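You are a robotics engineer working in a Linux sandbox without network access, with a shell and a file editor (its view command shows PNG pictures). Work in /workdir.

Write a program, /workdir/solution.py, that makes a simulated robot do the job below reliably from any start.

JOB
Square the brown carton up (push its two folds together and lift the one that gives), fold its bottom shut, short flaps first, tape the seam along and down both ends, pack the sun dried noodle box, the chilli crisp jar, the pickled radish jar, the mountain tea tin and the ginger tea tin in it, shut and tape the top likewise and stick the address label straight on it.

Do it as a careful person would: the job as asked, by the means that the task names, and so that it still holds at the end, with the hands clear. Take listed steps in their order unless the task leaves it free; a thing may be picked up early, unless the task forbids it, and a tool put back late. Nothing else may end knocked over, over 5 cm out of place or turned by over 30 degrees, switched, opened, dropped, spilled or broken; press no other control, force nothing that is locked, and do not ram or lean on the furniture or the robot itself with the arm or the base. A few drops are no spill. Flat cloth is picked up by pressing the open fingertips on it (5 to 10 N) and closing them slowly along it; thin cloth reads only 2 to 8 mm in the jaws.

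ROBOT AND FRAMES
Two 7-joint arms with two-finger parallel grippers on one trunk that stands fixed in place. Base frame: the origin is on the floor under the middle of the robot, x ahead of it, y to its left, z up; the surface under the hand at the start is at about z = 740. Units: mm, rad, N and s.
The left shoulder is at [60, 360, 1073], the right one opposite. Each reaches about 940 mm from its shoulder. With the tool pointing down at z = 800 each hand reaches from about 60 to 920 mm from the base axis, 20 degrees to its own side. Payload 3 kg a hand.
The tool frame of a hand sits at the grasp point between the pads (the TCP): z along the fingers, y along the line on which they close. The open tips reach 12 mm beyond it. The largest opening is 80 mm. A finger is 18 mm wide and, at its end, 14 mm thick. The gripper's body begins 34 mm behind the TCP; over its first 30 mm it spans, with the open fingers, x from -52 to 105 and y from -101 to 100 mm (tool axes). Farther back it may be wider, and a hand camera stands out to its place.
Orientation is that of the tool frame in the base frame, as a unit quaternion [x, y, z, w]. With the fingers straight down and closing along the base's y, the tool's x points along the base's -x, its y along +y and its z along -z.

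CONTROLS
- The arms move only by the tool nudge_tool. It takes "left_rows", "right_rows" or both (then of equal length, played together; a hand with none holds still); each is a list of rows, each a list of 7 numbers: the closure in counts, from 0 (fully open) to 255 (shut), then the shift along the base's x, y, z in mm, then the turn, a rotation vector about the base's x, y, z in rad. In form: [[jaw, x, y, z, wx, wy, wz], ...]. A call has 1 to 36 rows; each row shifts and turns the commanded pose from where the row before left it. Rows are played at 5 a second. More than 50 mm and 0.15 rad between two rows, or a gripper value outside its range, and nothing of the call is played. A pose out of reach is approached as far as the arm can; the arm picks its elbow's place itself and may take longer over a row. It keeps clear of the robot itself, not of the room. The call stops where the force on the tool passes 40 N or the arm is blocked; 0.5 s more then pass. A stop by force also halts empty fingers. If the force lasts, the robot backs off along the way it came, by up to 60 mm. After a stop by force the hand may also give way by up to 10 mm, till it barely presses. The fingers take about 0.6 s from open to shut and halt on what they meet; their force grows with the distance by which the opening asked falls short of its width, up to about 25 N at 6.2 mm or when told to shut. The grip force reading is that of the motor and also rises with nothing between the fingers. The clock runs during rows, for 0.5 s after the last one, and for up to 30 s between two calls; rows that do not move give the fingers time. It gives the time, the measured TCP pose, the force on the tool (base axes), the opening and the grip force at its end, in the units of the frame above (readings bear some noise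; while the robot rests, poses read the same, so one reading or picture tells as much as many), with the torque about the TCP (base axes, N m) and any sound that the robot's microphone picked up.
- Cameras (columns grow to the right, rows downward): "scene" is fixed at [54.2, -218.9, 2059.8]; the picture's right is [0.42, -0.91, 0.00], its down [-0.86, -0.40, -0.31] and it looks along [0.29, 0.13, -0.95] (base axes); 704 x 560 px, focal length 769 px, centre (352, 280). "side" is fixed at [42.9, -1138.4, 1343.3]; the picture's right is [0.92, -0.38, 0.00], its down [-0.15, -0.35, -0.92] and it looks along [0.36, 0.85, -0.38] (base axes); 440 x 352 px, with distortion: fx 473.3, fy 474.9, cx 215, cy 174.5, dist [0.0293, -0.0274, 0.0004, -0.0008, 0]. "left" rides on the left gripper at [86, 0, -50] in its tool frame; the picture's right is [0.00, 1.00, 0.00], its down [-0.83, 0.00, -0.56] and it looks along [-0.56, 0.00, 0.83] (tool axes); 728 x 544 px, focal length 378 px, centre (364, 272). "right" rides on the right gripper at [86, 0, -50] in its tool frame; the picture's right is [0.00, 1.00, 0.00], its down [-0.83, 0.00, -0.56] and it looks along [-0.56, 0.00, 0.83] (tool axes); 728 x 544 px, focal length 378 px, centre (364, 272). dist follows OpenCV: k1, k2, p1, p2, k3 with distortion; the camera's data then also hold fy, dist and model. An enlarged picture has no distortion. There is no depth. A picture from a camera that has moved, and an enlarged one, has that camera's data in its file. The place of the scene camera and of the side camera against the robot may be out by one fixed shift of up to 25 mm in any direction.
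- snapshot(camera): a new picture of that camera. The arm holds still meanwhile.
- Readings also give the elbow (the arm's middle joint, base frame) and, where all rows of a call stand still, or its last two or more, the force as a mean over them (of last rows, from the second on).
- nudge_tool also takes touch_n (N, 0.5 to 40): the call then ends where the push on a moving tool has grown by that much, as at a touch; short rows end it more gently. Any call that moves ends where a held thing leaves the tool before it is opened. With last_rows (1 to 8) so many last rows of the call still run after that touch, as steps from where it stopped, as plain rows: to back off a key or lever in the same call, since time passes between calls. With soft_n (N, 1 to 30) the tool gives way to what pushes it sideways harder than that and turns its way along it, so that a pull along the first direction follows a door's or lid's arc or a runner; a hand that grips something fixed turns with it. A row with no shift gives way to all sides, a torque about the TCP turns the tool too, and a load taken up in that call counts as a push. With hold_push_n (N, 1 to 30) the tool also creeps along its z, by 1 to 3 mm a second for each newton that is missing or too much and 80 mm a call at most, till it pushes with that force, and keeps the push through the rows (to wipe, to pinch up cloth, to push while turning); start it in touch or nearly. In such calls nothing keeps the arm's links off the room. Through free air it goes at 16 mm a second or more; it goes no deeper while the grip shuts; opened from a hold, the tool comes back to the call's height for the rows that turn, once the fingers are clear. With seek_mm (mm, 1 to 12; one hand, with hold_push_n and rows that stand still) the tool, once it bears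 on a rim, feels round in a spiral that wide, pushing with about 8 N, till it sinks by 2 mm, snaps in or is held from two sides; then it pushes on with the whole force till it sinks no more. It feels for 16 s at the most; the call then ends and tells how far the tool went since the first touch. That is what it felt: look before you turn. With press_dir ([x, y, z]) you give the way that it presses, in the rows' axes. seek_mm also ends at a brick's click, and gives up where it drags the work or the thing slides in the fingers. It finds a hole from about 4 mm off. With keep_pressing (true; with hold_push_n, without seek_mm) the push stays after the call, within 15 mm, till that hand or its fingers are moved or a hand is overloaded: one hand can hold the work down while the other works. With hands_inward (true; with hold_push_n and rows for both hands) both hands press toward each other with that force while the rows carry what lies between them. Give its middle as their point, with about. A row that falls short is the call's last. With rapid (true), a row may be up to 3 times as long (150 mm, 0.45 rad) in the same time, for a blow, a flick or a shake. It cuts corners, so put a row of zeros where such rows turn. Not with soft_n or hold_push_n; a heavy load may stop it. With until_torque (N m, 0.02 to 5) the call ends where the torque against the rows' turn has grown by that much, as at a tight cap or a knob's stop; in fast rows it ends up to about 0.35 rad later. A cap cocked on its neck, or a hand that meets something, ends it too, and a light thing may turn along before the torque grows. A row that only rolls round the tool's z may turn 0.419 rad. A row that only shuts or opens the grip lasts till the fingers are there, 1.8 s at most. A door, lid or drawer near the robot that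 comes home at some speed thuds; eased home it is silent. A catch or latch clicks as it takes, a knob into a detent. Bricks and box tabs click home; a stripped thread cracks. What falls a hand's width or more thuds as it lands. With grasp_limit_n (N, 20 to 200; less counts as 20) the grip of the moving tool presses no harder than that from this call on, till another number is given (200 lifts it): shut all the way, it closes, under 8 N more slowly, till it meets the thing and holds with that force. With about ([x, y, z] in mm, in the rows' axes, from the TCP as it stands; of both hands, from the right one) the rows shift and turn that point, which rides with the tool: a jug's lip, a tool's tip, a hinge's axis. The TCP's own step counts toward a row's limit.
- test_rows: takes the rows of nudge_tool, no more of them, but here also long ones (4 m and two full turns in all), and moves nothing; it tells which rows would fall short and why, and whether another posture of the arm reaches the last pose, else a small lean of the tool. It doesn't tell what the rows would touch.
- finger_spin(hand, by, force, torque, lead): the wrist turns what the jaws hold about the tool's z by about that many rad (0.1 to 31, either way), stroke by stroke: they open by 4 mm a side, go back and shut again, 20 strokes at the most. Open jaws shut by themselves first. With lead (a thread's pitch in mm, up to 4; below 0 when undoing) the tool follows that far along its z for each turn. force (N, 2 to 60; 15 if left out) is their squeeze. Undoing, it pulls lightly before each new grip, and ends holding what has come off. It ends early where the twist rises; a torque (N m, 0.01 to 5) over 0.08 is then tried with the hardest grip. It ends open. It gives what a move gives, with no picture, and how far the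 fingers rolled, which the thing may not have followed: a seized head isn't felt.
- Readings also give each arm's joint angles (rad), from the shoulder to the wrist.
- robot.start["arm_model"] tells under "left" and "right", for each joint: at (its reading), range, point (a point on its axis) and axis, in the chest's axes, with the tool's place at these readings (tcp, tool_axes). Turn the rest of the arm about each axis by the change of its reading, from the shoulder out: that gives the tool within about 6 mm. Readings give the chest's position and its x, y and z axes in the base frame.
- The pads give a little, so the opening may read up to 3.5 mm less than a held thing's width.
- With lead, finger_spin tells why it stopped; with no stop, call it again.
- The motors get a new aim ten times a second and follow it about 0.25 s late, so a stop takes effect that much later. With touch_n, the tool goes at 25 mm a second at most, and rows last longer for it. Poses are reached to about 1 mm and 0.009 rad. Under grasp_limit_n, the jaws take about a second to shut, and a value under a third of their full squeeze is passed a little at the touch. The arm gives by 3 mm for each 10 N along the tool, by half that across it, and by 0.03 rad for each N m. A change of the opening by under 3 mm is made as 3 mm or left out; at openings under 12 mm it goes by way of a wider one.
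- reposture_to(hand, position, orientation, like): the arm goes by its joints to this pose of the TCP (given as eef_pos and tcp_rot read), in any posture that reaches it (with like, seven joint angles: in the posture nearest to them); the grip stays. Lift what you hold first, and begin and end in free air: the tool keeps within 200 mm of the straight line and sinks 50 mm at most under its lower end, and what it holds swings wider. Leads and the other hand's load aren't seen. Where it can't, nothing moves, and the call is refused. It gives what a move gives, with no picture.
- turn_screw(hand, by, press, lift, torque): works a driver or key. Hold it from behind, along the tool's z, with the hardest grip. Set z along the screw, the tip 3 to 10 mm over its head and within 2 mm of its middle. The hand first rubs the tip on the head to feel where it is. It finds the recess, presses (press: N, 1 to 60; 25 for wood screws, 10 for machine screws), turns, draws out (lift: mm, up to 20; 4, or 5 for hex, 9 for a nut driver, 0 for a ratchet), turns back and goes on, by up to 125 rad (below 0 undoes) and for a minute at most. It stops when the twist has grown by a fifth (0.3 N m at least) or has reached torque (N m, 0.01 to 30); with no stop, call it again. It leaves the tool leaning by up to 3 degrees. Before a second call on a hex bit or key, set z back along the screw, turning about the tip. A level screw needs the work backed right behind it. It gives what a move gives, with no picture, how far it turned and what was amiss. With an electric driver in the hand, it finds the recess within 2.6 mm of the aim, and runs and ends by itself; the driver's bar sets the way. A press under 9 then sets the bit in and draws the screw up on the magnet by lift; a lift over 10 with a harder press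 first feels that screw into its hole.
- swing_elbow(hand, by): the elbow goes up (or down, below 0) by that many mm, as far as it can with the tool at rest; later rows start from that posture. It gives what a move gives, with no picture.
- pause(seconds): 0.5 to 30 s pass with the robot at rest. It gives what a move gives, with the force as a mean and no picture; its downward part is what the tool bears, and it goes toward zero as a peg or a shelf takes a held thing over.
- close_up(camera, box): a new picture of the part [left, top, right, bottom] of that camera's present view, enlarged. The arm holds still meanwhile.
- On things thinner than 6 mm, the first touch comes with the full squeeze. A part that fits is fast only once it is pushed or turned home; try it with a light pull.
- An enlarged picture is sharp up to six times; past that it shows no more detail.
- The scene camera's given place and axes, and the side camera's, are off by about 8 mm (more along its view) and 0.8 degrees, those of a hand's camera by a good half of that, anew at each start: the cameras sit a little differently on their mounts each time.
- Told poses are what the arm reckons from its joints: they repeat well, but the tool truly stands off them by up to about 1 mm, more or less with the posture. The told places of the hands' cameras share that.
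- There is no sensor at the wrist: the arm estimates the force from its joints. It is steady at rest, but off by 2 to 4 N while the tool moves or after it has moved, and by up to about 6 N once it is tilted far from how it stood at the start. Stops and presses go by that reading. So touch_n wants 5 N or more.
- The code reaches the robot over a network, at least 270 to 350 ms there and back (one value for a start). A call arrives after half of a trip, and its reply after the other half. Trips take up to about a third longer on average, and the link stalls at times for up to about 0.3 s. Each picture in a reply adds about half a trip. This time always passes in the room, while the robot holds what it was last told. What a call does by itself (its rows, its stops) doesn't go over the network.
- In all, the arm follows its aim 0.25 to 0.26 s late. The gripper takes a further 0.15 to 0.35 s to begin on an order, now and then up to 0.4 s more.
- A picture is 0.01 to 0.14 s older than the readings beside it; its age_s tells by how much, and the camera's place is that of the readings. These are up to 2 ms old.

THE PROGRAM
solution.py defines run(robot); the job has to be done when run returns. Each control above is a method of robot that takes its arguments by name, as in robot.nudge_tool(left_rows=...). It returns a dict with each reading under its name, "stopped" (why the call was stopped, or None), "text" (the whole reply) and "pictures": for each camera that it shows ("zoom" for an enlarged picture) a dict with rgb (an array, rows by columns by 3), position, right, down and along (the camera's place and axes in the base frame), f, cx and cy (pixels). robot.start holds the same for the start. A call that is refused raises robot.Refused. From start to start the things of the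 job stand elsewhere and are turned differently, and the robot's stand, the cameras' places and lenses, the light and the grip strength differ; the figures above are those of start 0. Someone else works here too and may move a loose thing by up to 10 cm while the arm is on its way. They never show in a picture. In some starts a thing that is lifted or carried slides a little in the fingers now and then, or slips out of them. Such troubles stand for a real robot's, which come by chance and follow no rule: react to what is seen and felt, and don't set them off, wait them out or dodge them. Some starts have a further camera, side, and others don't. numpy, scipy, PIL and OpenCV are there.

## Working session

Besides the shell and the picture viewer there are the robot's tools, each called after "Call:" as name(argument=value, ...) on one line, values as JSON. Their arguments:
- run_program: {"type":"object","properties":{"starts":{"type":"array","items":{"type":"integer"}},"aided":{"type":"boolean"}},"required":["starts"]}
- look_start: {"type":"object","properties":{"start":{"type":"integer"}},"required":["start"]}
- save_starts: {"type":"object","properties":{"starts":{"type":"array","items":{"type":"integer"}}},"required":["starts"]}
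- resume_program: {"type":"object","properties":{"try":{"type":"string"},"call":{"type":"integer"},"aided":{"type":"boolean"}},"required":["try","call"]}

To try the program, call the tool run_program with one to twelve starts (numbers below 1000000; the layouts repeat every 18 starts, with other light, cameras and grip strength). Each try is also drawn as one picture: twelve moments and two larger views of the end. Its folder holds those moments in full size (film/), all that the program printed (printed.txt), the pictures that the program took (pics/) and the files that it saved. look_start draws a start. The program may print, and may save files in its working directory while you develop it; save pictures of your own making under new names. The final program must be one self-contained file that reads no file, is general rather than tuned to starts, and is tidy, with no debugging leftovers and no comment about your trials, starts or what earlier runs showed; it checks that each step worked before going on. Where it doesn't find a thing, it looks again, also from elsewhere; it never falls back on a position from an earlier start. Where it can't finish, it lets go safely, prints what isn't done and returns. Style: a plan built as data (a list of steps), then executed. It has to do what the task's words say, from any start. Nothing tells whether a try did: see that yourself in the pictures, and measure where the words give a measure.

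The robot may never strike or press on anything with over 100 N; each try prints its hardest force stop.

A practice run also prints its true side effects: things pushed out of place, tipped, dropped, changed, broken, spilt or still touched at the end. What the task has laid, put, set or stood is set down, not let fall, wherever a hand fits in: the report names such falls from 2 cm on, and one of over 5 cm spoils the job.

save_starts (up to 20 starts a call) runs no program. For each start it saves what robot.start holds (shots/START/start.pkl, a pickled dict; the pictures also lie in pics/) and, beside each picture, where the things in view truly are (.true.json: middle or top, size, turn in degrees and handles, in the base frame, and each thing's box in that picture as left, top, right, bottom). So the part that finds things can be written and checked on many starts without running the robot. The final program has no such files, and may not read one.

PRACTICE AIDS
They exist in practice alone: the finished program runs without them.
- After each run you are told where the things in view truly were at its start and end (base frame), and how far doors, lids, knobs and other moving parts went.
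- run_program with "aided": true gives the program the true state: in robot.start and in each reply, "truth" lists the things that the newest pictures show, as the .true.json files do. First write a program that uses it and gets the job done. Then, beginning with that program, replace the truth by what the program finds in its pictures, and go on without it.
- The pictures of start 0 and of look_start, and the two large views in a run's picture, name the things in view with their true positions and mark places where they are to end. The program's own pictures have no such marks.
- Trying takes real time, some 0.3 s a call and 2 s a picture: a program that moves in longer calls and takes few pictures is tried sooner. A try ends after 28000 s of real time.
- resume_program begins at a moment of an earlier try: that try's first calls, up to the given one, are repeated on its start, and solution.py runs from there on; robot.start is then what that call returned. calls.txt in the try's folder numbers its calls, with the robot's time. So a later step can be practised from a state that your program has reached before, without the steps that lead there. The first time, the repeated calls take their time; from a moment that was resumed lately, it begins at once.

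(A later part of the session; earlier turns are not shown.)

```bash
cd /workdir; cat src/h_steps.py src/i_run.py src/z_dev.py
```

```text
# ---------------------------------------------------------------- steps: looking over the table and making room

def survey(job):
    """Finds everything, and how the cameras sit on their mounts."""
    rig, eyes = job.rig, job.eyes
    rig.things['unseen'] = [(shift(1300, 0, 700), (680, 3000, 305))]
    views = [view for hand in HANDS for view in job.look(hand, [shift(340, 200 * SIDE[hand], 1170) @ DOWN])]
    flat = find(eyes, views, 'flat')
    for hand in HANDS[::-1]:
        for bearing in (0, 90, -90, 180):
            views += job.look(hand, [look_pose(flat.pose[:3, 3], flat.values[2] + bearing + aside, elevation, 430)
                                     for elevation in (62, 72) for aside in (0, 25, -25)])
    flat = eyes.fit(views, BROWN, lambda: KINDS['flat'].parts, flat.values, (20, 20, 10), (14, 8, 5, 3, 2.5), True)
    table = find_table(eyes, views, flat.pose)
    job.table, job.half_width = table.pose, table.values[3]
    sights = {'flat': flat, 'leaflet': find_leaflet(eyes, views, job.table)}
    for name in ('flat', 'leaflet', 'gun', 'label') + GOODS:
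        sight = sights.get(name) or job.seek(views, name, job.table @ shift(200), (300, job.half_width + 60))
        if sight.support < 0.2:
            raise Trouble('the %s is not to be seen' % name)
        job.note(name, sight.pose)
    jars = sorted((job.at[name] for name in GOODS[1:3]), key=lambda jar: -eyes.chart(views, RED, 50, jar, (30, 30), 3)[1][..., 0].mean())
    for name, jar in zip(GOODS[1:3], jars):
        job.note(name, jar)
    del rig.things['unseen']


WORK_STRIP = 168                    # the carton needs the table up to this far left of its middle
NOODLES = GOODS[0]


def grip_width(name):
    return 2 * KINDS[name].size[1]


def grip(name, yaw=0, offset=0):
    """The tool's pose in the frame of one of the goods. It is held by its top, since the hand does not fit into the carton."""
    return shift(z=42 if name == NOODLES else 58) @ turn(Z, yaw) @ shift(offset) @ DOWN


def yaws(name):
    return sorted(range(-180, 180, max(30, KINDS[name].period)), key=abs)


def grips(name):
    return [(yaw, offset) for offset in ((0, 11, -11) if 'tin' in name else (0,)) for yaw in yaws(name)]


def grip_room(name, poses, boxes):
    """For each pose of one of the goods, the room between the boxes and the hand in its best grip."""
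    hand = np.vstack([fingers(grip_width(name) + 13), HAND_BODY[:9:4]])
    centres = apply(np.reshape(poses, (-1, 1, 4, 4)) @ [grip(name, *way) for way in grips(name) if way[0] >= 0], hand[:, :3])
    return np.min([box_distance(box, centres, hand[:, 3]).min(-1) for box in boxes], axis=0).max(1)


def drawn_out(job):
    """Where the noodle box has to be for the hand to fit between it and the leaflet; None if it is there."""
    leaflet, box = job.at['leaflet'], job.at[NOODLES]
    x, y, _ = apply(np.linalg.inv(leaflet), box[:3, 3])
    return shift(*-leaflet[:3, 0] * (x + 90)) @ box if x > -81 and abs(y) < 290 else None


def standing_up(lying):
    ways = [(hand, camera, swing) for swing in (0, 18) for hand in HANDS for camera in (1, -1)]
    return Task(lambda goal: [stand_up(lying, goal, *way) for way in ways])


def can_stand(job, place, least=0.12):
    """Whether a hand could take the carton, if it lay at that place, and stand it up."""
    goal = stand(*place[:2, 3], yaw_of(place), UPRIGHT)
    return job.rig.choose(standing_up(lying_at(place)).variants(goal), WORK + GOODS, least, least)[1] is not None


def can_lie(job, place):
    return (job.inset(apply(place, [(-108, 90, 0), (-108, -90, 0)])) > 0
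            and gap(job.rig.boxes(WORK), cloud((place @ shift(-20), (150, 104, 110)))) > 8 and can_stand(job, place))


def blocks_noodles(job, flat):
    noodles = drawn_out(job)
    return noodles is not None and gap(bodies(NOODLES, noodles), filling(bodies('flat', flat))) < 5


def best_bench(job, leftmost):
    flat, fixed = job.at['flat'], job.rig.boxes(WORK + GOODS)
    places = [job.table @ stand(x, y, yaw, 0) for x in range(80, 240, 15) for y in range(-20, leftmost, 15) for yaw in (0, 5, 10, -10)]
    best = -0.4, None
    for place in sorted([flat] + places, key=lambda place: distance(place, flat)):
        cost = (0.03 * (place is not flat) + 0.001 * distance(place, flat) + 0.02 * blocks_noodles(job, place)
                + 0.0015 * max(0, job.on_table(place[:3, 3])[1] - 30))
        if best[0] + cost < 0.2 and gap(fixed, filling(bodies('flat', place))) > 5:
            score = job.rig.rate(square_up(place), WORK + GOODS, 0)[0]
            worth = np.interp(score, (0, 0.08, 0.2), (-0.1, 0.12, 0.2)) - cost
            if score > 0 and worth > best[0]:
                best = max(best, (worth - 0.06 * (not can_stand(job, place)), place), key=lambda option: option[0])
    return best[1]


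def choose_bench(job):
    """Picks the place for squaring up, the flat's own or a better one near it, that leaves room for the goods."""
    for leftmost in (90, 45, 15):
        job.bench = best_bench(job, leftmost)
        if job.bench is not None and arrangement(job) is not None:
            return
    raise OutOfReach('there is no place to square the carton up')


def waiting_place(job):
    """Where the flat leaves room for drawing the noodle box out."""
    places = [job.bench] + [blend(job.at['flat'], job.table @ shift(90), share) for share in np.linspace(0, 1, 11)]
    return next((place for place in places if not blocks_noodles(job, place)), places[-1])


class Yard:
    """The parts of the table where the goods may wait."""

    def __init__(self, job):
        needed = sweep(take_gun(job.at['gun'], 0))
        if 'flat' in job.at:
            path = [box for end in (job.at['flat'], job.bench) for share in np.linspace(0, 1, 4)
                    for box in bodies('flat', blend(waiting_place(job), end, share))]
            needed = np.vstack([needed, sweep(square_up(job.bench)), filling(path)])
        wider = 0.6 * (-170 - job.table[1, 3])
        self.job, self.needed, self.fixed = job, needed[needed[:, 2] - needed[:, 3] < TABLE + 80], job.rig.boxes(GROUND + GOODS)
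        self.strip = job.table @ shift(250, wider / 2), (250, WORK_STRIP + wider / 2, 120)
        self.verdicts = {}

    def aside(self, name, pose, margin):
        return gap([self.strip], filling(bodies(name, pose))) > margin and gap(bodies(name, pose), self.needed) > 7 + margin

    def handy(self, name, pose):
        job, own = self.job, filling(bodies(name, pose))
        reaches = [[np.linalg.norm((p[:3, 3] - arm.shoulder)[:2]) for p in (pose, job.at[name])] for arm in job.rig.arms.values()]
        return (any(315 < min(reach) and max(reach) < 740 for reach in reaches) and job.inset(own[:, :3]) > 8
                and gap(job.rig.things['leaflet'], np.array(beads(*apply(pose, [100 * Z, 260 * Z]), 115, 3))) > 0
                and gap(self.fixed + [(job.at['label'], (50, 31, 999))], own) > 12
                and grip_room(name, pose, self.fixed + [self.strip])[0] > 4)

    def spots(self, name, turns, sides):
        poses = [self.job.table @ stand(x, side * y, yaw, 0) for side in sides for x in [*range(33, 300, 10), *range(450, 560, 25)]
                 for y in range(166, 350, 10) for yaw in turns]
        return np.array([pose for pose in poses if self.aside(name, pose, 2) and self.handy(name, pose)]).reshape(-1, 4, 4)

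    def reachable(self, name, goal):
        job, key = self.job, (name, goal.tobytes())
        if key not in self.verdicts:
            start = drawn_out(job) if name == NOODLES and drawn_out(job) is not None else job.at[name]
            plan, options = good_moves(job, name, *aside_of(job, name, goal))
            self.verdicts[key] = any(job.rig.rate(moves, GROUND + GOODS, 0)[0] > 0
                                     and job.rig.rate(moves[6:], GROUND + GOODS, 0.1)[0] > 0.1
                                     for moves in (plan(start, *option) for option in options))
        return self.verdicts[key]


def arrangement(job):
    """A few moves, as (name, goal), that put the goods out of the way and leave room for the hand at each."""
    def others(at, names):
        return [box for name in names for box in bodies(name, at[name])]

    def room_in_turn(at):
        return min([grip_room(name, at[name], others(at, job.goods[k + 1:]) + yard.fixed + [yard.strip])[0]
                    for k, name in enumerate(job.goods)], default=np.inf)

    def draft(goal, whim, thrift):
        at, moves, tightest, coming = dict(job.at), [], 12, [] if goal is None else bodies(NOODLES, goal)
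        for name in map(str, rng.permutation(small)):
            own = bodies(name, at[name])
            blocks = coming and min(grip_room(NOODLES, goal, own)[0], gap(coming, filling(own))) < (8 if whim else 3)
            if name in astray or blocks or rng.random() < whim:
                near = others(at, set(job.goods) - {name})
                room = np.min([box_distance(box, small_spots[:, :3, 3] + 20 * Z, 25) for box in near + coming], axis=0)
                k = np.argmax(np.minimum(room, rng.uniform(8, 30)) + rng.uniform(0, 3, len(room)) - thrift * remote(small_spots))
                tightest = min(tightest, room[k], *grip_room(name, [at[name], small_spots[k]], near + yard.fixed))
                at[name] = small_spots[k]
                moves.append((name, at[name]))
        if coming:
            tightest = min(tightest, gap(others(at, small), filling(coming)))
            at[NOODLES] = goal
            moves.append((NOODLES, goal))
        return min(tightest, room_in_turn(at)), moves

    def remote(poses):
        return job.on_table(poses[..., :3, 3])[..., 0] > 400

    rng, yard, small = np.random.default_rng(0), Yard(job), [name for name in job.goods if name != NOODLES]
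    astray = [name for name in job.goods if not yard.aside(name, job.at[name], -2)]
    if not astray and room_in_turn(job.at) > 3:
        return []
    small_spots = yard.spots('ginger tin', [0], [1])
    long_spots = yard.spots(NOODLES, (0, 90), (1, -1)) if NOODLES in astray else [None]
    styles = [(0, 30), (0, 8), (0.15, 30), (0.15, 8)] * (1 + 250 // (1 + len(long_spots))) * bool(len(small_spots))
    drafts = [draft(goal, *style) for goal in long_spots for style in styles]
    drafts = [(sum(3.5 + 3 * remote(goal) + 0.002 * distance(job.at[name], goal) for name, goal in moves) - tightest, moves)
              for tightest, moves in drafts if tightest > 3]
    drafts.sort(key=lambda costed: costed[0])
    return next((moves for _, moves in drafts if all(yard.reachable(*move) for move in moves[::-1])), None)


def aside_of(job, name, goal):
    """The destination of one of the goods on the table. It is carried low where nothing is in its way."""
    reach = np.hypot(*KINDS[name].size[:2])
    track = np.linspace([*job.at[name][:2, 3], TABLE + 60, reach], [*goal[:2, 3], TABLE + 60, reach], 40)
    return [goal @ turn(Z, yaw) for yaw in yaws(name)], TABLE + (32 if gap(job.rig.boxes(GROUND + (name,)), track) > 8 else 88)


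def good_moves(job, name, goals, height, aside=(0, 0)):
    """A plan for `approach`, and its options, that takes one of the goods to one of these poses at that height."""
    def plan(pose, hand, way, goal):
        under = min(0, box_distance((job.at['label'], (50, 31, 999)), pose[:3, 3], 36))
        return transfer(hand, pose @ grip(name, *way), grip_width(name), 1.5 * under * job.at['label'][:2, 0],
                        height + grip(name)[2, 3], goal @ grip(name, 0, way[1]), aside)

    def fits(way):
        return gap(job.rig.things.get('carton', []), sweep(pick('left', job.at[name] @ grip(name, *way), 60))) > 4

    options = [(hand, way, goal) for way in filter(fits, grips(name)) for goal in goals for hand in HANDS]
    return plan, sorted(options, key=lambda o: distance(job.at[name] @ grip(name, *o[1]), o[2] @ grip(name)) + 30 * abs(o[1][1]))


def move_good(job, name, destination, touching=GROUND):
    rig = job.rig
    (hand, way, goal), moves = job.approach(name, *good_moves(job, name, *destination), touching)
    rig.play(moves[:3])
    job.held = Held(hand, name, from_above(set_down(hand, rig.aim[hand], grip_width(name), TABLE + 150)))
    rig.play(moves[3:])
    job.held = None
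    return goal


def clear_goods(job, insist=True):
    moves = arrangement(job)
    if moves is None and insist:
        raise OutOfReach('there is no room to put the goods aside')
    for name, goal in moves or ():
        if name != NOODLES or drawn_out(job) is None:
            job.note(name, move_good(job, name, aside_of(job, name, goal)))


def slide_flat(job, goal):
    for _ in range(4):
        flat = job.see('flat')
        if distance(flat, goal) < 7:
            return flat
        pressed = [shift(z=24) @ turn(Z, yaw) @ DOWN for yaw in (0, 90, -90)]
        job.rig.perform([drag(hand, flat @ tool, goal @ tool, 70) for tool in pressed for hand in HANDS[::-1]], WORK + (NOODLES,))
        job.note('flat', goal)
    raise Trouble('the flat does not slide')


def make_way(job):
    if blocks_noodles(job, job.at['flat']):
        slide_flat(job, waiting_place(job))


def draw_out_noodles(job):
    def plan(box, hand, yaw):
        tool = shift(z=52) @ turn(Z, yaw) @ DOWN
        return drag(hand, box @ tool, goal @ tool, 60)

    for _ in range(3):
        goal = drawn_out(job)
        if goal is None:
            return
        job.rig.play(job.approach(NOODLES, plan, [(hand, yaw) for hand in HANDS for yaw in (90, -90)])[1])
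        job.note(NOODLES, goal)
        job.see(NOODLES)
    raise Trouble('the noodle box does not slide')


# ---------------------------------------------------------------- steps on the carton

def square(job):
    if 'flat' in job.at:
        job.bench = slide_flat(job, job.bench)
        clear_goods(job)
        job.rig.perform([square_up(job.bench)])
        job.forget('flat')
        job.note_carton(lying_at(job.bench), STRAIGHT)
        job.see_carton(STRAIGHT)
    if abs(job.skew) > 20:
        raise Trouble('the walls are not square')


SPREAD, SHORT_DOWN, SHORT_IN, LONG_UP = (75, 75, 68, 68), (-62, -62, 0, 0), (-50, -50, 68, 68), (-50, -50, 19, 19)
LID_DOWN, SHUT = (-87, -87, -45, -45), (-90,) * 4
SHORT_FLAPS = [Task(lambda carton, side=side: [fold_short_flap(carton, hand, side) for hand in HANDS[::side]]) for side in (-1, 1)]
TAPE = Task(lambda carton: [from_above(hold_lid(carton) + lay_tape(carton, 122, 22))], LID_DOWN, WORK + ('gun',), {'right': GUN_BODY})
GRIPPING = Task(lambda carton: carries(carton, carton))
EASY = {BOTTOM_UP: (415, -150, -30), UPRIGHT: (430, -220, -8)}      # x, y and yaw about which the arms work best
EASY_TAPING, EASY_TIPPING = (410, -150, -30), (470, -145, -5)
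LEANS = (0, 8, -8, 16)                              # of the hand that takes the gun


def bending(first, last, long, wait=0):
    hands = [('right', 13), ('left', 0), ('left', 13)] if long else [(None, 0)]
    widest = max(first, last)
    return Task(lambda carton: [bend_flaps(carton, first, last, far, splay, wait) for far, splay in hands],
< truncated lines 300-387 >
...on, carton @ shift(40)) if can_lie(job, place)]
        return [(lying_at(place), leans) for place in places for leans in ((0, 0), (-20, 3))]

    def variants(carton):
        return [tip_over(carton, *option) for option in options(carton)]

    if is_standing(job.carton):
        job.stage([Task(variants, job.flaps)], EASY_TIPPING, 0.08)
        index, moves = job.rig.prepare(variants(job.carton))
        job.bring(moves, options(job.carton)[index][0])


SLOTS = dict(zip(GOODS, [(0, 0, -30), (32, -49, -42), (-32, -49, -42), (32, 49, -42), (-32, 49, -42)]))


def slot(carton, name):
    """The destination of one of the goods in the carton. The jaws close along the seam."""
    goals = [carton @ shift(*SLOTS[name]) @ turn(Z, yaw) for yaw in (0, 180)]
    return goals, TABLE + 135, 5 * np.sign(SLOTS[name][1]) * carton[:2, 1]


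def stand_upright(job):
    def packing(name):
        def variants(carton):
            plan, options = good_moves(job, name, *slot(carton, name))
            return [plan(job.at[name], *option) for option in options]
        return Task(variants, SPREAD, WORK + GOODS)

    stand_carton(job, UPRIGHT, [bending(0, 140, False), bending(0, 130, True), long_flaps(19, 19)._replace(touching=WORK + GOODS)]
                 + [packing(name) for name in job.goods])


def spread_flaps(job):
    for long, last in ((False, 140), (True, 130)):
        if min(job.flaps[2 * long:][:2]) < 50:
            do(job, bending(0, last, long))
    confirm(job, SPREAD)


def packed(job, name):
    """Whether the last look at the carton showed this one of the goods in its place."""
    kind = KINDS[name]
    floor = job.carton @ shift(*SLOTS[name][:2], -44)
    chart = job.eyes.chart(job.views, kind.mark or kind.colour, 2 * kind.size[2], floor, (15, 21 if kind.mark else 12), 3)[1]
    return chart[..., 0].mean() > (0.1 if kind.mark else 0.4)


def pack(job, name):
    if not packed(job, name):
        move_good(job, name, slot(job.carton, name), WORK)
        job.see_carton(job.flaps)
        if not packed(job, name):
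            raise Trouble('it is not to be seen in the carton')
    job.forget(name)


def fold_short_top_flaps(job):
    if max(job.flaps[:2]) > -25:
        do(job, bending(75, -103, False, 20))
        confirm(job, SHORT_IN)


def raise_long_top_flaps(job):
    if max(job.flaps[2:]) > 40:
        do(job, bending(68, 0, True, 20))
        confirm(job, LONG_UP)


def laying(hand, camera):
    """The label is to lie along the seam, in the middle of one half of the lid."""
    return Task(lambda carton: [lay_label(carton @ stand(35 * half, 0, -90 * SIDE[hand], LID), hand, camera) for half in (-1, 1)],
                SHUT, WORK, {hand: LABEL_BODY})


def peel(job):
    rig = job.rig
    ways = [(hand, camera) for hand in HANDS for camera in (1, -1)]
    ways = [way for way in ways if rig.rate(peel_label(job.at['label'], *way), WORK + ('label',))[0] > 0]
    job.stage([Task(lambda carton: [moves for way in ways for moves in laying(*way).variants(carton)], SHUT)], EASY[UPRIGHT], 0.08)
    way, moves = job.approach('label', peel_label, [max(ways, key=lambda way: job.ease([laying(*way)], job.carton, 0, 0.3))])
    rig.play(moves)
    job.pinch = way


def see_label(job):
    """Its pose on the lid."""
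    job.see_carton(SHUT)
    sheet, lid = block((-50, -31, 102), (50, 31, 102.5)), job.carton @ stand(0, 0, 90, -50)
    guess = job.eyes.spot(job.views, solid(WHITE), 102, [sheet], [sheet * 1.25], lid, (60, 60), range(-20, 21, 5))
    sight = job.eyes.fit(job.views, WHITE, lambda: [sheet], guess[:3], (20, 20, 10))
    if sight.support < 0.4:
        raise Trouble('the label is not to be seen on the lid')
    return sight.pose @ shift(z=102)


def stick(job):
    task = laying(*job.pinch)
    job.rig.loads = task.loads
    job.do(task)
    job.rig.loads, job.pinch = {}, None


def press(job):
    label = see_label(job)
    job.rig.perform([press_label(label, hand, yaw) for hand in HANDS for yaw in (0, 180)])
    skew = abs(wrap(yaw_of(see_label(job)) - yaw_of(job.carton), 90))
    if skew > 6:
        print('the label is %.0f degrees askew' % skew)


def stand_clear(job):
    for hand in HANDS:
        job.rig.park(hand)


PLAN = [
    ('look over the table', survey),
    ('choose a place for squaring up', choose_bench),
    ('put the goods aside', clear_goods),
    ('make way for the noodle box', make_way),
    ('draw the noodle box away from the leaflet', draw_out_noodles),
    ('put the noodle box aside', clear_goods),
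    ('square the carton up', square),
    ('stand it bottom up', stand_bottom_up),
    ('fold the short bottom flaps', fold_short_bottom_flaps),
    ('fold the long bottom flaps', fold_long, 10),
    ('tape the bottom', tape, 1),
    ('tip the carton over', tip),
    ('stand it upright', stand_upright),
    ('spread the top flaps', spread_flaps),
    *[('pack the ' + name, pack, name) for name in GOODS],
    ('fold the short top flaps', fold_short_top_flaps),
    ('raise the long top flaps', raise_long_top_flaps),
    ('fold the long top flaps', fold_long, 60),
    ('tape the top', tape, 2),
    ('peel the label off', peel),
    ('stick it on the lid', stick),
    ('press it down', press),
    ('take the hands away', stand_clear),
]


def attempt(job, text, step, *arguments):
    """Tries a step up to four times. After a failure it takes the hands off the work, looks at it anew and, if the
    arms found no way, makes room."""
    job.barred, cramped = [], False
    for failures in range(4):
        try:
            if failures:
                job.review()
            if cramped and job.bench is not None:
                clear_goods(job, insist=False)
            step(job, *arguments)
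            return True
        except (Trouble, job.rig.robot.Refused) as trouble:
            print('could not %s: %s' % (text, trouble))
            cramped = isinstance(trouble, OutOfReach)
        try:
            job.withdraw()
        except (Trouble, job.rig.robot.Refused) as trouble:
            print('could not take the hands away: %s' % trouble)
    return False


def run(robot):
    job = Job(robot)
    for done, entry in enumerate(PLAN):
        if not attempt(job, *entry):
            print('not done: ' + '; '.join(text for text, *_ in PLAN[done:]))
            return


# ================================================================ development only
import pickle, time, sys
np.set_printoptions(precision=1, suppress=True, linewidth=200)
import builtins
LOGF = []
def print(*a, **k):
    if not LOGF: return builtins.print(*a, **k)
    builtins.print(*a, file=LOGF[0], flush=True); t = ' '.join(map(str, a))
    if t.startswith(('could not', '== end', '!')): builtins.print(JOB[0].rig.robot.n if JOB else '', t[:130])
class Spy:
    """counts the calls and prints one line for each"""
    def __init__(s, robot, n=0, loud=True):
        s.r = robot; s.n = n; s.Refused = robot.Refused; s.start = dict(robot.start); s.loud = loud; s.T = {}; s.at = 0
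        if 'left_eef_pos' not in s.start: s.start.update(s.pause(seconds=0.5))
        if 'arm_model' not in s.start: s.start.update(ARM0)
    def __getattr__(s, name):
        def call(**kw):
            try: r = getattr(s.r, name)(**kw)
            except s.Refused as e:
                print('REFUSED', name, str(e)[:200]); raise
            s.n += 1
            if 'truth' in r and r.get('pictures'): s.T = {**(s.T if name == 'snapshot' and s.n - s.at < 9 else {}), **{t['name']: t for t in r['truth']}}; s.at = s.n
            hands = [h for h in HANDS if h + '_rows' in kw or kw.get('hand') == h] if name != 'test_rows' else []
            extra = [l for l in r['text'].split('\n') if l and not l.startswith(('t:', 'left_', 'right_', 'chest', 'stops so far', 'hardest press', 'left joints', 'right joints', 'left joint', 'right joint'))] if hands else []
            extra = [e for e in extra if 'allow a turn' not in e and 'as much as was asked' not in e]
            if hands and (s.loud or extra):
                print('%3d' % s.n, ' | '.join('%s %s F%s w%.0f' % (h[0], np.round(r[h + '_eef_pos']).astype(int), np.round(r[h + '_force']).astype(int), r[h + '_grip_width']) for h in hands),
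                      *([np.array(r[hands[0] + '_joint angles'])] if name == 'reposture_to' else []), *[e[:150] for e in extra])
            return r
        return call
def snap(rig, names=('wall', 'bottom'), cam='side', box=None, around=None, size=200):
    spy = rig.robot
    if around is not None:
        c = CAMS[cam]; d = vec(*around) - c['position']; z = d @ c['along']
        u, v, r = c['cx'] + c['f'] * (d @ c['right']) / z, c['cy'] + c['f'] * (d @ c['down']) / z, c['f'] * size / z
        H, W = c['shape']; box = [int(max(0, u - r)), int(max(0, v - r * .8)), int(min(W, u + r)), int(min(H, v + r * .8))]
    spy.close_up(camera=cam, box=box) if box else spy.snapshot(camera=cam)
    out = []
    for n, t in sorted(spy.T.items()):
        if any(k in n for k in names) and 'leaflet' not in n:
            n = n.replace('brown carton ', '').replace(' flap', '').replace('bottom', 'b').replace(' top', ' t')
            out.append('%s %.0f' % (n, t['now']) if 'now' in t else '%s %s y%s t%s' % (n, t.get('centre', t.get('top')), t.get('yaw'), t.get('tilt')))
    print('%3d SNAP' % spy.n, '; '.join(out))
    return spy.T
_choose = Rig.choose
_prepare = Rig.prepare
def choose(self, variants, touching=WORK, floor=-np.inf, enough=0.35):
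    self.last = r = _choose(self, variants, touching, floor, enough); return r
def prepare(self, variants, touching=WORK):
    try: return _prepare(self, variants, touching)
    finally:
        if touching and self.last[0] < 0.15: print('    score %.2f #%s' % self.last[:2])
Rig.choose, Rig.prepare = choose, prepare
_travel = Rig.travel
def travel(self, hand, pose, goal):
    sc = self.route(hand, goal, self.outline(OTHER[hand]))[0]
    if sc < 0.2: print('    route %s %.2f' % (hand, sc))
    _travel(self, hand, pose, goal)
Rig.travel = travel
TRUE = {'noodle box': 'sun dried noodle box', 'chilli jar': 'chilli crisp jar', 'radish jar': 'pickled radish jar', 'mountain tin': 'mountain tea tin', 'ginger tin': 'ginger tea tin', 'label': 'address label'}
def true_pose(T, name):
    if name == 'gun' and 'red tape gun' in T and T['red tape gun'].get('handles'): t = T['red tape gun']; return stand(*t['handles'][0][:2], t['yaw']) @ shift(130.2, 27.3)
    if name == 'flat' and 'brown carton' in T: t = T['brown carton']; return stand(*t['centre'][:2], t['yaw'] + 90) @ shift(0, -70)
    if TRUE.get(name) in T: t = T[TRUE[name]]; return stand(*t['centre'][:2], t['yaw'] + 90 * (name == 'label'))
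_track = Job.track
def track(self, views, name, least=0):
    old = self.at[name]; seen = _track(self, views, name, least); out = []
    P = true_pose(self.rig.robot.T, name)
    if seen and distance(old, self.at[name]) > 8: out.append('%s moved %.0f' % (name, distance(old, self.at[name])))
    if not seen and not least: out.append('%s unseen' % name)
    if P is not None:
        d = np.linalg.inv(P) @ self.at[name]; a = wrap(yaw_of(d), KINDS[name].period) * (KINDS[name].period > 10)
        if np.hypot(*d[:2, 3]) > (12 if least else 3) or abs(a) > (15 if least else 3): out.append('%s%s off %.0f %.0f %.0f' % (name, '' if seen else ' (unseen)', *d[:2, 3], a))
    if out: print('%3d track:' % self.rig.robot.n, '; '.join(out))
    return seen
Job.track = track
_find_carton = find_carton
def find_carton(eyes, views, shape, guess, doubt):
    s = _find_carton(eyes, views, shape, guess, doubt); spy = JOB[0].rig.robot; T = spy.T; true = ''
    if 'brown carton' in T and 'brown carton back wall' in T:
        f, k = vec(*T['brown carton']['centre']), vec(*T['brown carton back wall']['centre'])
        true = 'true %s %.1f %s' % ((f + k) / 2, wrap(T['brown carton']['yaw'] - 90, 180), {n[13:-5]: round(t['now']) for n, t in sorted(T.items()) if 'now' in t and 'brown' in n})
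    print('%3d carton' % spy.n, guess[:3], '->', s.values, 's%.2f' % s.support, true)
    if KEEP: pickle.dump((eyes.mount, [v.raw for v in views], guess, tuple(s), T), open('see%03d.pkl' % spy.n, 'wb'))
    return s
_view = View.__init__
def view(self, hand, picture):
    _view(self, hand, picture); self.raw = KEEP and (hand, {**picture, 'rgb': cv2.imencode('.png', picture['rgb'])[1]})
View.__init__ = view
JOB, KEEP = [], False
def state(job):
    return pickle.dumps(({k: v for k, v in vars(job).items() if k not in ('rig', 'eyes', 'views', 'held')}, job.eyes.mount, job.rig.things, job.rig.jaws, job.rig.loads, job.rig.robot.n))
def begin(robot):
    global CAMS, FIRST
    LOGF.append(open('log.txt', 'w'))
    if not STATES:
        job, FIRST = Job(Spy(robot, 0, True)), 0
        CAMS = {c: {**p, 'position': np.array(p['position']), 'shape': p['rgb'].shape[:2]} for c, p in robot.start['pictures'].items() if c in ('side', 'scene')}
    else:
        spy = Spy(robot, 0, True); blob, FIRST, CAMS = STATES[min(STATES, key=lambda t: abs(t - spy.start['t']))]
        own, mount, things, jaws, loads, n = pickle.loads(blob); spy.n += n; job = Job(spy)
        vars(job).update({k: v for k, v in own.items() if k in vars(job)}); job.eyes.mount, job.rig.things, job.rig.jaws, job.rig.loads = mount, things, jaws, loads
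    for c in () if CAMS else ('side', 'scene'):
        try: p = job.rig.robot.snapshot(camera=c)['pictures'][c]; CAMS[c] = {**p, 'position': np.array(p['position']), 'shape': p['rgb'].shape[:2]}
        except robot.Refused: pass
    JOB.append(job); return job
def steps(job, first=None, last=99):
    for k, (text, step, *args) in list(enumerate(PLAN))[FIRST if first is None else first:last + 1]:
        open('state%02d.pkl' % k, 'wb').write(state(job)); t0 = time.process_time()
        print('== %d %s (call %d)' % (k, text, job.rig.robot.n))
        if not attempt(job, text, step, *args): return False
        if k in (10, 26): shot(job)
        if time.process_time() - t0 > 60: print('   cpu %.0f' % (time.process_time() - t0))
    open('state%02d.pkl' % (k + 1), 'wb').write(state(job)); print('== end (call %d)' % job.rig.robot.n)
    return True
_withdraw = Job.withdraw
def shot(job, names=('zzz',)):
    snap(job.rig, names, 'side' if 'side' in CAMS else 'scene', around=(480, -30, 790) if job.carton is None else job.carton[:3, 3], size=330)
def withdraw(job):
    print('   at', {h[0]: (job.rig.pose(h)[:3, 3].round().tolist(), job.rig.width(h)) for h in HANDS}); shot(job); _withdraw(job)
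Job.withdraw = withdraw
def watch(job, names=('wall',), cam='side', around=None, size=220, only=None):
    """a picture after each move"""
    rig = job.rig; rig.robot.loud = True; plain = rig.nudge; count = [0]
    def nudge(move):
        try: return plain(move)
        finally:
            low = min(rig.aim[h][2, 3] for h in move.ways) < 1000
            if low and (only is None or count[0] in only): snap(rig, names, cam, around=around, size=size)
            count[0] += low
    rig.nudge = nudge
```

```bash
cd /workdir; sed -n 296,392p src/h_steps.py
```

```text
def bending(first, last, long, wait=0):
    hands = [('right', 13), ('left', 0), ('left', 13)] if long else [(None, 0)]
    widest = max(first, last)
    return Task(lambda carton: [bend_flaps(carton, first, last, far, splay, wait) for far, splay in hands],
                (*SPREAD[:2], widest, widest) if long else (widest, widest, 0, 0))


def long_flaps(far=0, near=0, crease=0):
    return Task(lambda carton: [fold_long_flaps(carton, hand, pitch, far, near, crease) for pitch in (0, 15) for hand in HANDS])


def taping(job, spare=18):
    """Fetching the gun and taping, with that much to spare of the right arm's reach."""
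    return [Task(lambda carton: [take_gun(job.at['gun'], lean) for lean in LEANS], LID_DOWN, ('table', 'gun')),
            TAPE._replace(variants=lambda carton: TAPE.variants(shift(spare, spare / 2) @ carton)), TAPE]


def do(job, task):
    job.stage([task], EASY[round(job.carton[2, 3])])
    job.do(task)


def confirm(job, flaps):
    """Looks whether the flaps lean about as they should. Those that are to be folded in may lie lower."""
    job.see_carton(flaps)
    if any(seen > wanted + 25 or wanted > -30 and seen < wanted - 25 for seen, wanted in zip(job.flaps, flaps)):
        raise Trouble('the flaps lean at %d, %d, %d and %d degrees' % job.flaps)


def shift_lying(job):
    """Carries the lying carton to where a hand can take it by its flap."""
    here, top = stand(*job.carton[:2, 3], yaw_of(job.carton), TABLE + 99), shift(0, job.skew / 2)
    places = [here @ stand(x, y, yaw, 0) for x in range(0, 140, 20) for y in range(-60, 140, 30) for yaw in (0, -10)]
    for place in sorted(places, key=lambda place: distance(place, here @ shift(60))):
        variants = carries(here @ top, place @ top, [(0, 50, 0), (0, 50, 9)])
        if can_lie(job, place) and job.rig.choose(variants)[0] > 0.05:
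            return job.bring(job.rig.prepare(variants)[1], lying_at(place))


def stand_carton(job, height, tasks):
    if not is_standing(job.carton):
        if not can_stand(job, job.carton, 0.07):
            shift_lying(job)
        standing = standing_up(job.carton)
        goal = job.station(tasks + [standing], stand(*EASY[height], height), taping(job) + [GRIPPING])
        job.bring(job.rig.prepare(standing.variants(goal))[1], goal)


def stand_bottom_up(job):
    stand_carton(job, BOTTOM_UP, [long_flaps()] + SHORT_FLAPS)


def fold_short_bottom_flaps(job):
    for task in SHORT_FLAPS:
        do(job, task)
    confirm(job, SHORT_DOWN)


def fold_long(job, crease):
    do(job, long_flaps(*np.maximum(job.flaps[2:], -35), crease))
    confirm(job, LID_DOWN)


def settle_gun(rig):
    """Bobs the hand till the gun's handle darkens the camera, and then grips it hard."""
    here = rig.aim['right']
    for share in (0.6, 0.55, 0.5, 0.45):
        if (rig.robot.snapshot(camera='right')['pictures']['right']['rgb'][:150].mean(2) < 25).mean() > share:
            return rig.nudge(go('right', here, squeeze=FIRM, wait=1, width=HANDLE))
        rig.nudge(go('right', *[shift(z=-49) @ here, here] * 4, step=50))
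    raise Trouble('the gun does not settle in the hand')


def tape(job, seam):
    rig = job.rig
    if job.seams == seam and max(job.flaps[2:]) < -75:
        return
    job.stage(taping(job, 10), EASY_TAPING, 0.1, taping(job))
    (lean,), moves = job.approach('gun', take_gun, [(lean,) for lean in LEANS], ('table',))
    rig.play(moves[:3])
    rig.loads, job.held = TAPE.loads, Held('right', 'gun', put_gun(job.homes.setdefault(seam, job.at['gun']), lean))
    rig.play(moves[3:])
    settle_gun(rig)
    job.do(TAPE)
    job.seams = seam
    job.put_back()
    confirm(job, SHUT)


def tip(job):
    def options(carton):
        places = [place for place in (carton, carton @ shift(40)) if can_lie(job, place)]
        return [(lying_at(place), leans) for place in places for leans in ((0, 0), (-20, 3))]

    def variants(carton):
        return [tip_over(carton, *option) for option in options(carton)]
```

```bash
cd /workdir; cat src/e_carton.py
```

```text
# ---------------------------------------------------------------- moves on the carton. Its frame has the origin in
# the middle of the walls, x across the seam and away from the robot, y along the seam, z toward the flaps at hand

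BOTTOM_UP, UPRIGHT = TABLE + 119, TABLE + 50        # height of that origin
LID = 52                                            # outer face of the shut flaps
ACROSS = axes(-Z, Y)                                # fingers down, closing across the seam
CARD = (1.1, 8)                                     # what the jaws read on a flap


def placed(frame, moves):
    """The moves, given in the frame's axes, in those of the base."""
    def place(point):
        return (frame @ point[0], point[1]) if isinstance(point, tuple) else frame @ point
    return [move._replace(ways={h: [place(p) for p in way] for h, way in move.ways.items()}) for move in moves]


def from_above(moves):
    """The moves, with each hand coming down from the travelling height and going up to it again."""
    ways, out = strokes(moves), []
    for move in moves:
        fresh = {h: [raised(ways[h][0])] for h in move.ways if all(h not in m.ways for m in out)}
        out += [Move(fresh), move] if fresh else [move]
    return out + [go(hand, raised(way[-1])) for hand, way in ways.items()]


def clear_of_table(carton, foot, head, gap):
    """The carton's pose, moved up or down till its lowest edge is `gap` over the table."""
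    lowest = min(apply(carton, (x, 0, z))[2] for x in (-74, 74) for z in (-foot, head))
    return shift(z=TABLE + gap - lowest) @ carton


def square_up(flat):
    """The hands push the flat's two folds together and lift the right one; then the right hand hooks over it and
    bends the walls well past upright, so that they spring back square. Angles are those of the short walls."""
    def left_fold(angle):
        return flat @ shift(0, 170 - 100 * (cos_sin(40)[0] - cos_sin(np.clip(angle, 40, 90))[0]))

    def right_fold(angle, inward, down):
        c, s = cos_sin(angle)
        return vec(0, -200 - 140 * c - 4 * s + inward, 4 + 140 * s - down)

    def stop(angle, press):
        (c, s), tilt = cos_sin(angle), np.interp(angle, (15, 55), (0, 12))
        pose = touch((0, 0, np.interp(angle, (30, 60), (2, 5)) + 16 * cos_sin(tilt)[1]), turn(X, -tilt) @ ACROSS, (-8, 0, 12))
        knuckles = apply(pose, [(-52, 0, -42), (-52, 0, -80)]) - 4 * Z
        return left_fold(angle) @ shift(0, max(4 * s, *(4 - knuckles @ (0, s, c)) / s) - press) @ pose

    def prise(hand, stage):
        angle, press = stage[:2]
        pose = stop(angle, press) if hand == 'left' else left_fold(angle) @ touch(
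            right_fold(angle, press, np.interp(angle, (2, 60), (7, 10))), ACROSS, (8, 0, 12))
        return shift(z=sum(stage[2:])) @ pose, 0

    def hook(angle, inward, down=1):
        return left_fold(angle) @ touch(right_fold(angle, inward, down - 4), turn(X, 15) @ DOWN, (0, -30, -4))

    def opening(hand, angle):
        press = np.interp(angle, (12, 27), (4, 2))
        return stop(angle, press) if hand == 'left' else hook(angle, press, np.interp(angle, (88, 102), (1, 5)))

    return from_above([
        both(prise, (2, -7, 80)), both(prise, (2, -7, 20)), both(prise, (2, -7), step=5, guard=15), both(prise, (2, 9.5), step=1.5),
        both(prise, *[(a, np.interp(a, (6, 14, 25), (9.5, 4.5, 2.5))) for a in range(3, 41)]),
        go('right', prise('right', (40, -4)), prise('right', (20, -14)), prise('right', (20, -14, 90)), step=10),
        go('right', (hook(12, -12, -70), 64), hook(12, -12, -10), hook(12, -12), step=20),
        both(opening, *range(12, 103, 3), step=10),
        go('left', stop(102, -15), step=5), go('left', shift(z=150) @ stop(102, -30)),
        go('right', *[hook(a, 0, 5) for a in range(104, 125, 2)], step=10),
        go('right', *[hook(a, 0, 4) for a in np.arange(124.5, 138, 0.5)], touch=8, wait=6),
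        go('right', *[hook(a, 0, np.interp(a, (75, 95, 125), (-10, 0, 3))) for a in range(125, 74, -5)], step=10),
        go('right', hook(75, -40, -70), step=20)])


def stand_up(lying, goal, hand, camera, swing):
    """Takes the lying carton by its upper long flap and stands it at the goal with that flap up. The wrist is
    swung away from the camera's side by `swing`."""
    foot, pitch = goal[2, 3] - TABLE, 35

    def rolled(angle):
        return lying @ shift(-74, 0, -foot) @ turn(Y, angle) @ shift(74, 0, foot)

    def on_flap(carton, skew=0):
        return carton @ shift(72, -camera * swing, 100) @ turn(Y, skew) @ turn(X, camera * swing) @ axes(-Z, camera * Y)

    start, end = on_flap(lying, pitch), on_flap(goal)
    lift = [(on_flap(rolled(a), pitch - a), 7 + 28 * math.tan(math.radians(pitch - a))) for a in range(0, pitch + 1, 5)]
    carry = [on_flap(clear_of_table(blend(rolled(pitch), goal, s), foot, 119, 14)) for s in np.linspace(0, 1, 9)]
    return from_above([go(hand, (shift(*lying[:3, 2] * 30) @ start, 80), step=30), go(hand, start, step=30),
                       go(hand, lift[0]), go(hand, *lift[1:], step=8), go(hand, (lift[-1][0], 0), width=CARD),
                       go(hand, *carry, step=20, width=CARD), go(hand, end, step=4), go(hand, (end, 40))])


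def squeezed(start, way, across, opening, leans):
    """Both hands press the sides of their fingers on the ends of the carton at `start` and lead it along the way."""
    def at_end(hand, frame, room, lift=0):
        lean = leans[HANDS.index(hand)]
        return shift(z=lift) @ frame @ shift(across, SIDE[hand] * (114 + room), 33) @ turn(Y, lean) @ axes(-Z, SIDE[hand] * Y)

    return from_above([both(lambda hand, lift: (at_end(hand, start, 18, lift), opening), 90),
                       both(lambda hand, room: at_end(hand, start, room), 18, step=15),
                       both(lambda hand, room: at_end(hand, start, room), -3.5, step=4),
                       both(lambda hand, frame: at_end(hand, frame, -3.5), *way, step=8),
                       both(lambda hand, room: at_end(hand, way[-1], room), 18 if opening else 45, step=8)])


def carries(carton, goal, grips=((0, 70, 0), (25, 50, 9))):
    way = [shift(z=14) @ blend(carton, goal, s) for s in np.linspace(0, 1, 9)] + [goal]
    return [squeezed(carton, way, across, opening, (lean, lean)) for across, opening, lean in grips]


def tip_over(carton, lying, leans, roll=66):
    """The hands roll the bottom-up carton most of the way; then its edge drags on the table and it turns in the grip."""
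    def leaning(angle):
        return lying @ turn(Y, 180) @ shift(74, 0, -48) @ turn(Y, angle - 90) @ shift(-74, 0, 48)

    def slipped(angle):
        return leaning(angle) @ shift(-52, 0, 33) @ turn(Y, roll - angle) @ shift(52, 0, -33)

    ahead = shift(*lying[:3, 2] * 50) @ leaning(roll)
    way = [clear_of_table(blend(carton, ahead, s), 119, LID, 10) for s in np.linspace(0, 1, 13)]
    return squeezed(carton, way + [slipped(a) for a in np.linspace(roll, 90, 7)], -52, 0, leans)


def fold_short_flap(carton, hand, side, peak=108):
    """The shut fingers take a short flap by its free edge and crease it past the flat."""
    def on_edge(angle, press):
        c, s = cos_sin(angle)
        return shift(-28, side * (102 - 71 * s + 4 * c), 56 + 71 * c + 4 * s - press) @ DOWN

    return from_above(placed(carton, [
        go(hand, (on_edge(0, -7), 0)), go(hand, on_edge(0, 3.5), step=3),
        go(hand, *[on_edge(a, 3.5) for a in np.linspace(0, peak, 19)[1:]], step=8, wait=8),
        go(hand, *[on_edge(a, 0) for a in np.linspace(peak, 45, 6)[1:]], on_edge(45, -70), step=20)]))


def bend_flaps(carton, first, last, far=None, splay=0, wait=0):
    """Both hands push the short flaps, or the long ones with the hand `far` on the far one, from one angle to
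    another. Angles count outward from upright. The hands lean away from each other by `splay`."""
    def on_flap(hand, stage):
        angle, lift, back = stage
        flap = turn(Z, 90 * SIDE[hand]) @ shift(102, 0, 44) if far is None else turn(Z, 180 * (hand != far)) @ shift(72, 0, 48)
        (c, s), lean = cos_sin(angle), max(0, 14 - 0.1 * angle)
        on_edge = push * (angle - lean) < 0
        place = (71 if on_edge else 60) * vec(s, 0, c) - 2 * push * vec(c, 0, -s) + vec(-push * back, 0, lift)
        corner = 8 * push * np.sign(cos_sin(angle - lean)[0]), 0, 0 if on_edge else 12
        return carton @ flap @ touch(place, turn(Y, lean) @ turn(X, -splay * SIDE[far or hand]) @ axes(-Z, X), corner), 0

    push = np.sign(last - first)
    start, release, room = first - 12 * push, last - 30 * push, 9 * (push < 0 and far is None)
    return from_above([both(on_flap, (start, 60, room)), both(on_flap, (start, 0, room), step=20),
                       both(on_flap, *[(a, 0, 0) for a in np.linspace(start, last, 25)], step=10, wait=wait),
                       both(on_flap, *[(a, 0, 0) for a in np.linspace(last, release, 6)[1:]], (release, 50, 0),
                            (max(release, 0), 110, 0), step=15)])


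def fold_long_flaps(carton, hand, pitch, far, near, crease):
    """This hand rolls each long flap in by its end, from these angles, while the other holds down what is folded."""
    holder, end = OTHER[hand], SIDE[hand]

    def pinch(side, angle, out=0):
        c, s = cos_sin(pitch)
        return (shift(70 * side, 0, 48) @ turn(Y, -angle * side) @ shift(2 * side, end * (91 + out), 54)
                @ axes(vec(0, -end * c, -s), Z))

    def roll(side, start):
        return [go(hand, (pinch(side, start, 70), 60), step=30), go(hand, pinch(side, start), step=20),
                go(hand, (pinch(side, start), 0), width=CARD), go(hand, *[pinch(side, a) for a in np.linspace(start, 60, 13)[1:]])]

    def leave(side):
        return [go(hand, (pinch(side, 60), 12)), go(hand, pinch(side, 60, 70), step=15)]

    def on_far_flap(height):
        return touch((36, -60 * end, LID + height), turn(Y, 25) @ DOWN, (-8, 0, 12))

    def on_short_flaps(height, aside=0, tilt=0):
        return shift(-38, -end * aside, 56 + height) @ turn(X, end * tilt) @ DOWN

    def on_both(height, aside=0):
        return shift(aside, -70 * end, 60 + height) @ axes(-Z, -end * Y)

    return from_above(placed(carton, [
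        go(holder, (on_short_flaps(75, 11, 10), 80)),
        go(holder, on_short_flaps(45, 11, 10), on_short_flaps(45, -4, 10), on_short_flaps(30, -5), on_short_flaps(0), step=10),
        *roll(1, -far),
        go(holder, on_short_flaps(104)), go(holder, (on_far_flap(95), 0), on_far_flap(40)),
        go(holder, on_far_flap(21), step=8), *leave(1), go(holder, on_far_flap(-1), step=6), *roll(-1, -near),
        go(holder, on_far_flap(80), step=30), go(holder, (on_both(85, 10), 80), on_both(68, 10), step=30),
        go(holder, on_both(48, 10), (on_both(40, 5), 66), (on_both(30), 50), step=5, guard=18), *leave(-1),
        go(holder, on_both(-1), step=6, wait=crease), go(holder, on_both(75), step=15)]))


DROOP = 19                                          # the tape gun sags till its handle lies on the hand's camera
GUN_IN_HAND = turn(Y, DROOP)                        # gun axes: x toward the handle's tail, z toward the plate
GRASP = 75.0                                        # from the roll's middle to the jaws, along the handle
HANDLE = (17, 30)
ROLLER = vec(-103 - GRASP, -34.4, 0)
GUN_BODY = np.array(beads((121, 0, 0), (-2, 0, 0), 19, 6) + beads((-142, -15, -12), (-172, -28, -12), 19, 2)
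                    + beads((-142, -15, 12), (-172, -28, 12), 19, 2)
                    + [[30 * math.cos(a) - GRASP, 30 * math.sin(a) + 27, 0, 34] for a in np.arange(6) * math.pi / 3])
GUN_BODY[:, :3] = apply(GUN_IN_HAND, GUN_BODY[:, :3])


def gun_pose(along, height, slope):
    """The roller's axis `along` the pull, which runs toward -y; the handle rises at `slope` over the pull."""
    c, s = cos_sin(slope)
    return touch((0, -along, height), axes(-X, vec(0, -c, s)), ROLLER) @ np.linalg.inv(GUN_IN_HAND)


def holder_pose(along, height, aside=0):
    """One open finger on each long flap; as `aside` goes to 1 the hand turns and leans toward the robot."""
    return shift(0, -along, LID + height) @ turn(Z, 40 * aside) @ turn(X, -25 * aside) @ ACROSS @ shift(-8, 0, -12)


def gun_grasp(gun, lean, above=0):
    """`gun` has its origin under the roll's middle and its x toward the roller."""
    return gun @ shift(-GRASP, -27.3, 29 + above) @ DOWN @ turn(Y, -lean)


def take_gun(gun, lean):
    grasp = gun_grasp(gun, lean)
    return from_above([go('right', (gun_grasp(gun, lean, 150), 80)),
                       go('right', (gun_grasp(gun, lean, 55), 50)), go('right', grasp, step=15, guard=12),
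                       go('right', (grasp, 0), squeeze=GENTLE, width=HANDLE),
                       go('right', gun_grasp(gun, lean, 100), step=10, wait=1.5, width=HANDLE)])


def put_gun(gun, lean):
    """The sagging roller end meets the table first; the gun then levels itself in the jaws as they go down."""
    grasp = gun_grasp(gun, lean, 0.5)
    return from_above([go('right', gun_grasp(gun, lean, 110), step=20), *[go('right', grasp, step=5, touch=16)] * 2,
                       go('right', (grasp, 50), stay=True), go('right', gun_grasp(gun, lean, 70), step=15)])


def hold_lid(carton):
    """The left hand presses both long flaps shut and leans out of the gun's way."""
    return placed(carton, [
        go('left', (holder_pose(62, 150), 80)), go('left', holder_pose(62, 70)),
        go('left', holder_pose(62, 40), (holder_pose(62, 25), 64), (holder_pose(62, 8), 50), step=5, guard=20),
        go('left', *[holder_pose(62, 5 - 6 * s, s) for s in (0, 0.25, 0.5, 0.75, 1)], step=8),
        go('left', holder_pose(62, -5, 1), step=8)])


def lay_tape(carton, first, last):
    """Up one end, along the seam and down the other end, with the handle at slopes from `first` to `last`."""
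    def gun(*points, step=4, **options):
        return go('right', *[gun_pose(*point) for point in points], step=step, **options)

    def cut(closer, **options):
        return gun((108 - closer, 10, last), (112 - closer, 10, 40), (112 - closer, 10, 54), step=8, **options)

    def holder(along, height, back=0):
        return shift(-back) @ holder_pose(along, height, 1)

    return placed(carton, [
        gun((-135, 100, 105), step=45), gun((-135, 40, first), (-124, 13, first), step=20),
        gun((-108, 13, first), (-104, 44, first), step=3, sound='rip'), gun((-121, 46, first), (-121, 68, 105), step=8),
        gun((-88, 68, 99), (-85, 60, 99), (-72, 60, 99)),
        go('left', holder(62, 30), step=10), go('left', holder(40, 38, 130), step=25, slack=35),
        go('left', holder(-20, 50, 150), step=25, slack=35),
        gun((0, 60, 85), (80, 60, 72), step=8, sound='rip'),
        go('left', holder(-65, 35, 100), holder(-65, 25), step=25), go('left', holder(-65, -5), step=6),
        gun((102, 60, 70), (124, 61, 65)), gun((124, 58, last), (123, 42, last), (118, 34, last), step=15),
        gun((111, 33, last), (108, 11, last), step=3, sound='rip'),
        cut(0), cut(7, unless='snap'), cut(14, unless='snap', sound='snap'),
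        gun((140, 10, 45), (160, 130, 65), step=20), go('left', holder(-65, 60), step=15)])


# ---------------------------------------------------------------- moves on the goods

def drag(hand, start, end, spread):
    """The fingertips bear down on a thing's top, at the pose `start`, and slide it over the table."""
    way = [blend(start, end, share) for share in np.linspace(0, 1, 5)]
    return from_above([go(hand, (shift(z=80) @ start, 80)), go(hand, (shift(z=2) @ start, spread), step=15),
                       go(hand, *[start] * 8, push=6), go(hand, *way, step=5, push=6), go(hand, shift(z=60) @ end, step=15)])


def pick(hand, grasp, width):
    return [go(hand, (shift(z=110) @ grasp, 80)), go(hand, (shift(z=55) @ grasp, width + 13), step=30),
            go(hand, grasp, step=10, guard=10), go(hand, (grasp, 0), squeeze=GENTLE, width=(width - 7, width + 4))]


def set_down(hand, release, width, height, aside=(0, 0)):
    """The thing comes down `aside` of its place at first, to pass its neighbour."""
    entry, held = shift(*aside, 32) @ release, (width - 7, width + 4)
    return [go(hand, raised(entry, height), step=20, width=held), go(hand, entry, shift(z=16) @ release, step=5, guard=14, width=held),
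            go(hand, shift(z=-1) @ release, step=2, touch=8), go(hand, (release, width + 5), stay=True),
            go(hand, shift(z=60) @ release, step=10, squeeze=FIRM), go(hand, (shift(z=130) @ release, 80))]


def transfer(hand, grasp, width, out, height, release, aside):
    """Picks up a thing of that width, draws it `out`, carries it with the TCP at that height and sets it down."""
    free = shift(*out, 3) @ grasp
    return from_above(pick(hand, grasp, width) + [go(hand, free, step=4), go(hand, raised(free, height), step=20)]
                      + set_down(hand, release, width, height, aside))


# ---------------------------------------------------------------- moves on the label. Its frame has x along it, toward
# the feeder; the fingers pinch the near end and point along the label, sloping down by `pitch`

def label_pinch(along, height, pitch, camera):
    c, s = cos_sin(pitch)
    return touch((along, 0, height), axes(vec(c, 0, -s), camera * Y), (0, 0, 12))


def peel_label(label, hand, camera):
    def pinch(back=0, up=0):
        return label @ label_pinch(-39 - back, 74 + up, 37, camera)

    return from_above([go(hand, (pinch(55, 90), 80)), go(hand, (pinch(40), 36), step=20), go(hand, pinch(), step=5, guard=10),
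                       go(hand, (pinch(), 0)), go(hand, pinch(-36, 70), step=3), go(hand, pinch(-20, 130), step=10)])


LABEL_BODY = np.array(beads((0, 0, 45), (0, 0, 75), 32, 2))


def lay_label(place, hand, camera):
    """The free end meets the lid first and the rest bends down after it; the other hand holds it as the fingers slide off."""
    def pinch(height, back=0):
        return label_pinch(50 - math.sqrt(86 ** 2 - min(height, 66) ** 2) - back, height, 45, camera)

    def press(height):
        return touch((30 + max(0, height - 10), 0, height), turn(Y, 28) @ axes(-Z, X), (8, 0, 12))

    other = OTHER[hand]
    return from_above(placed(place, [
        go(hand, (pinch(140), 0)), go(hand, pinch(85), step=15), go(hand, *[pinch(h) for h in range(67, 15, -3)], step=4),
        go(other, (press(75), 22)), go(other, press(10), step=15), go(other, press(-6), step=1.5, touch=6),
        go(hand, (pinch(17), 12)), go(hand, pinch(17, 28), step=2), go(hand, pinch(70, 70), step=15),
        go(other, press(10), press(75), step=15)]))


def press_label(label, hand, yaw):
    """The fingertips dab the label down from its middle outward, along its centre and then along its edges."""
    def over(along, height):
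        return label @ stand(along, 0, yaw, height + 12) @ DOWN

    dabs = [over(along, height) for along in (0, -20, -40, 20, 40) for height in (6, 1, -4, -4, -4, 6)]
    return from_above([go(hand, (over(0, 60), 0)), go(hand, over(0, 6), step=10, guard=10), go(hand, *dabs, step=10),
                       go(hand, (dabs[0], 32)), go(hand, *dabs, step=10)])
```

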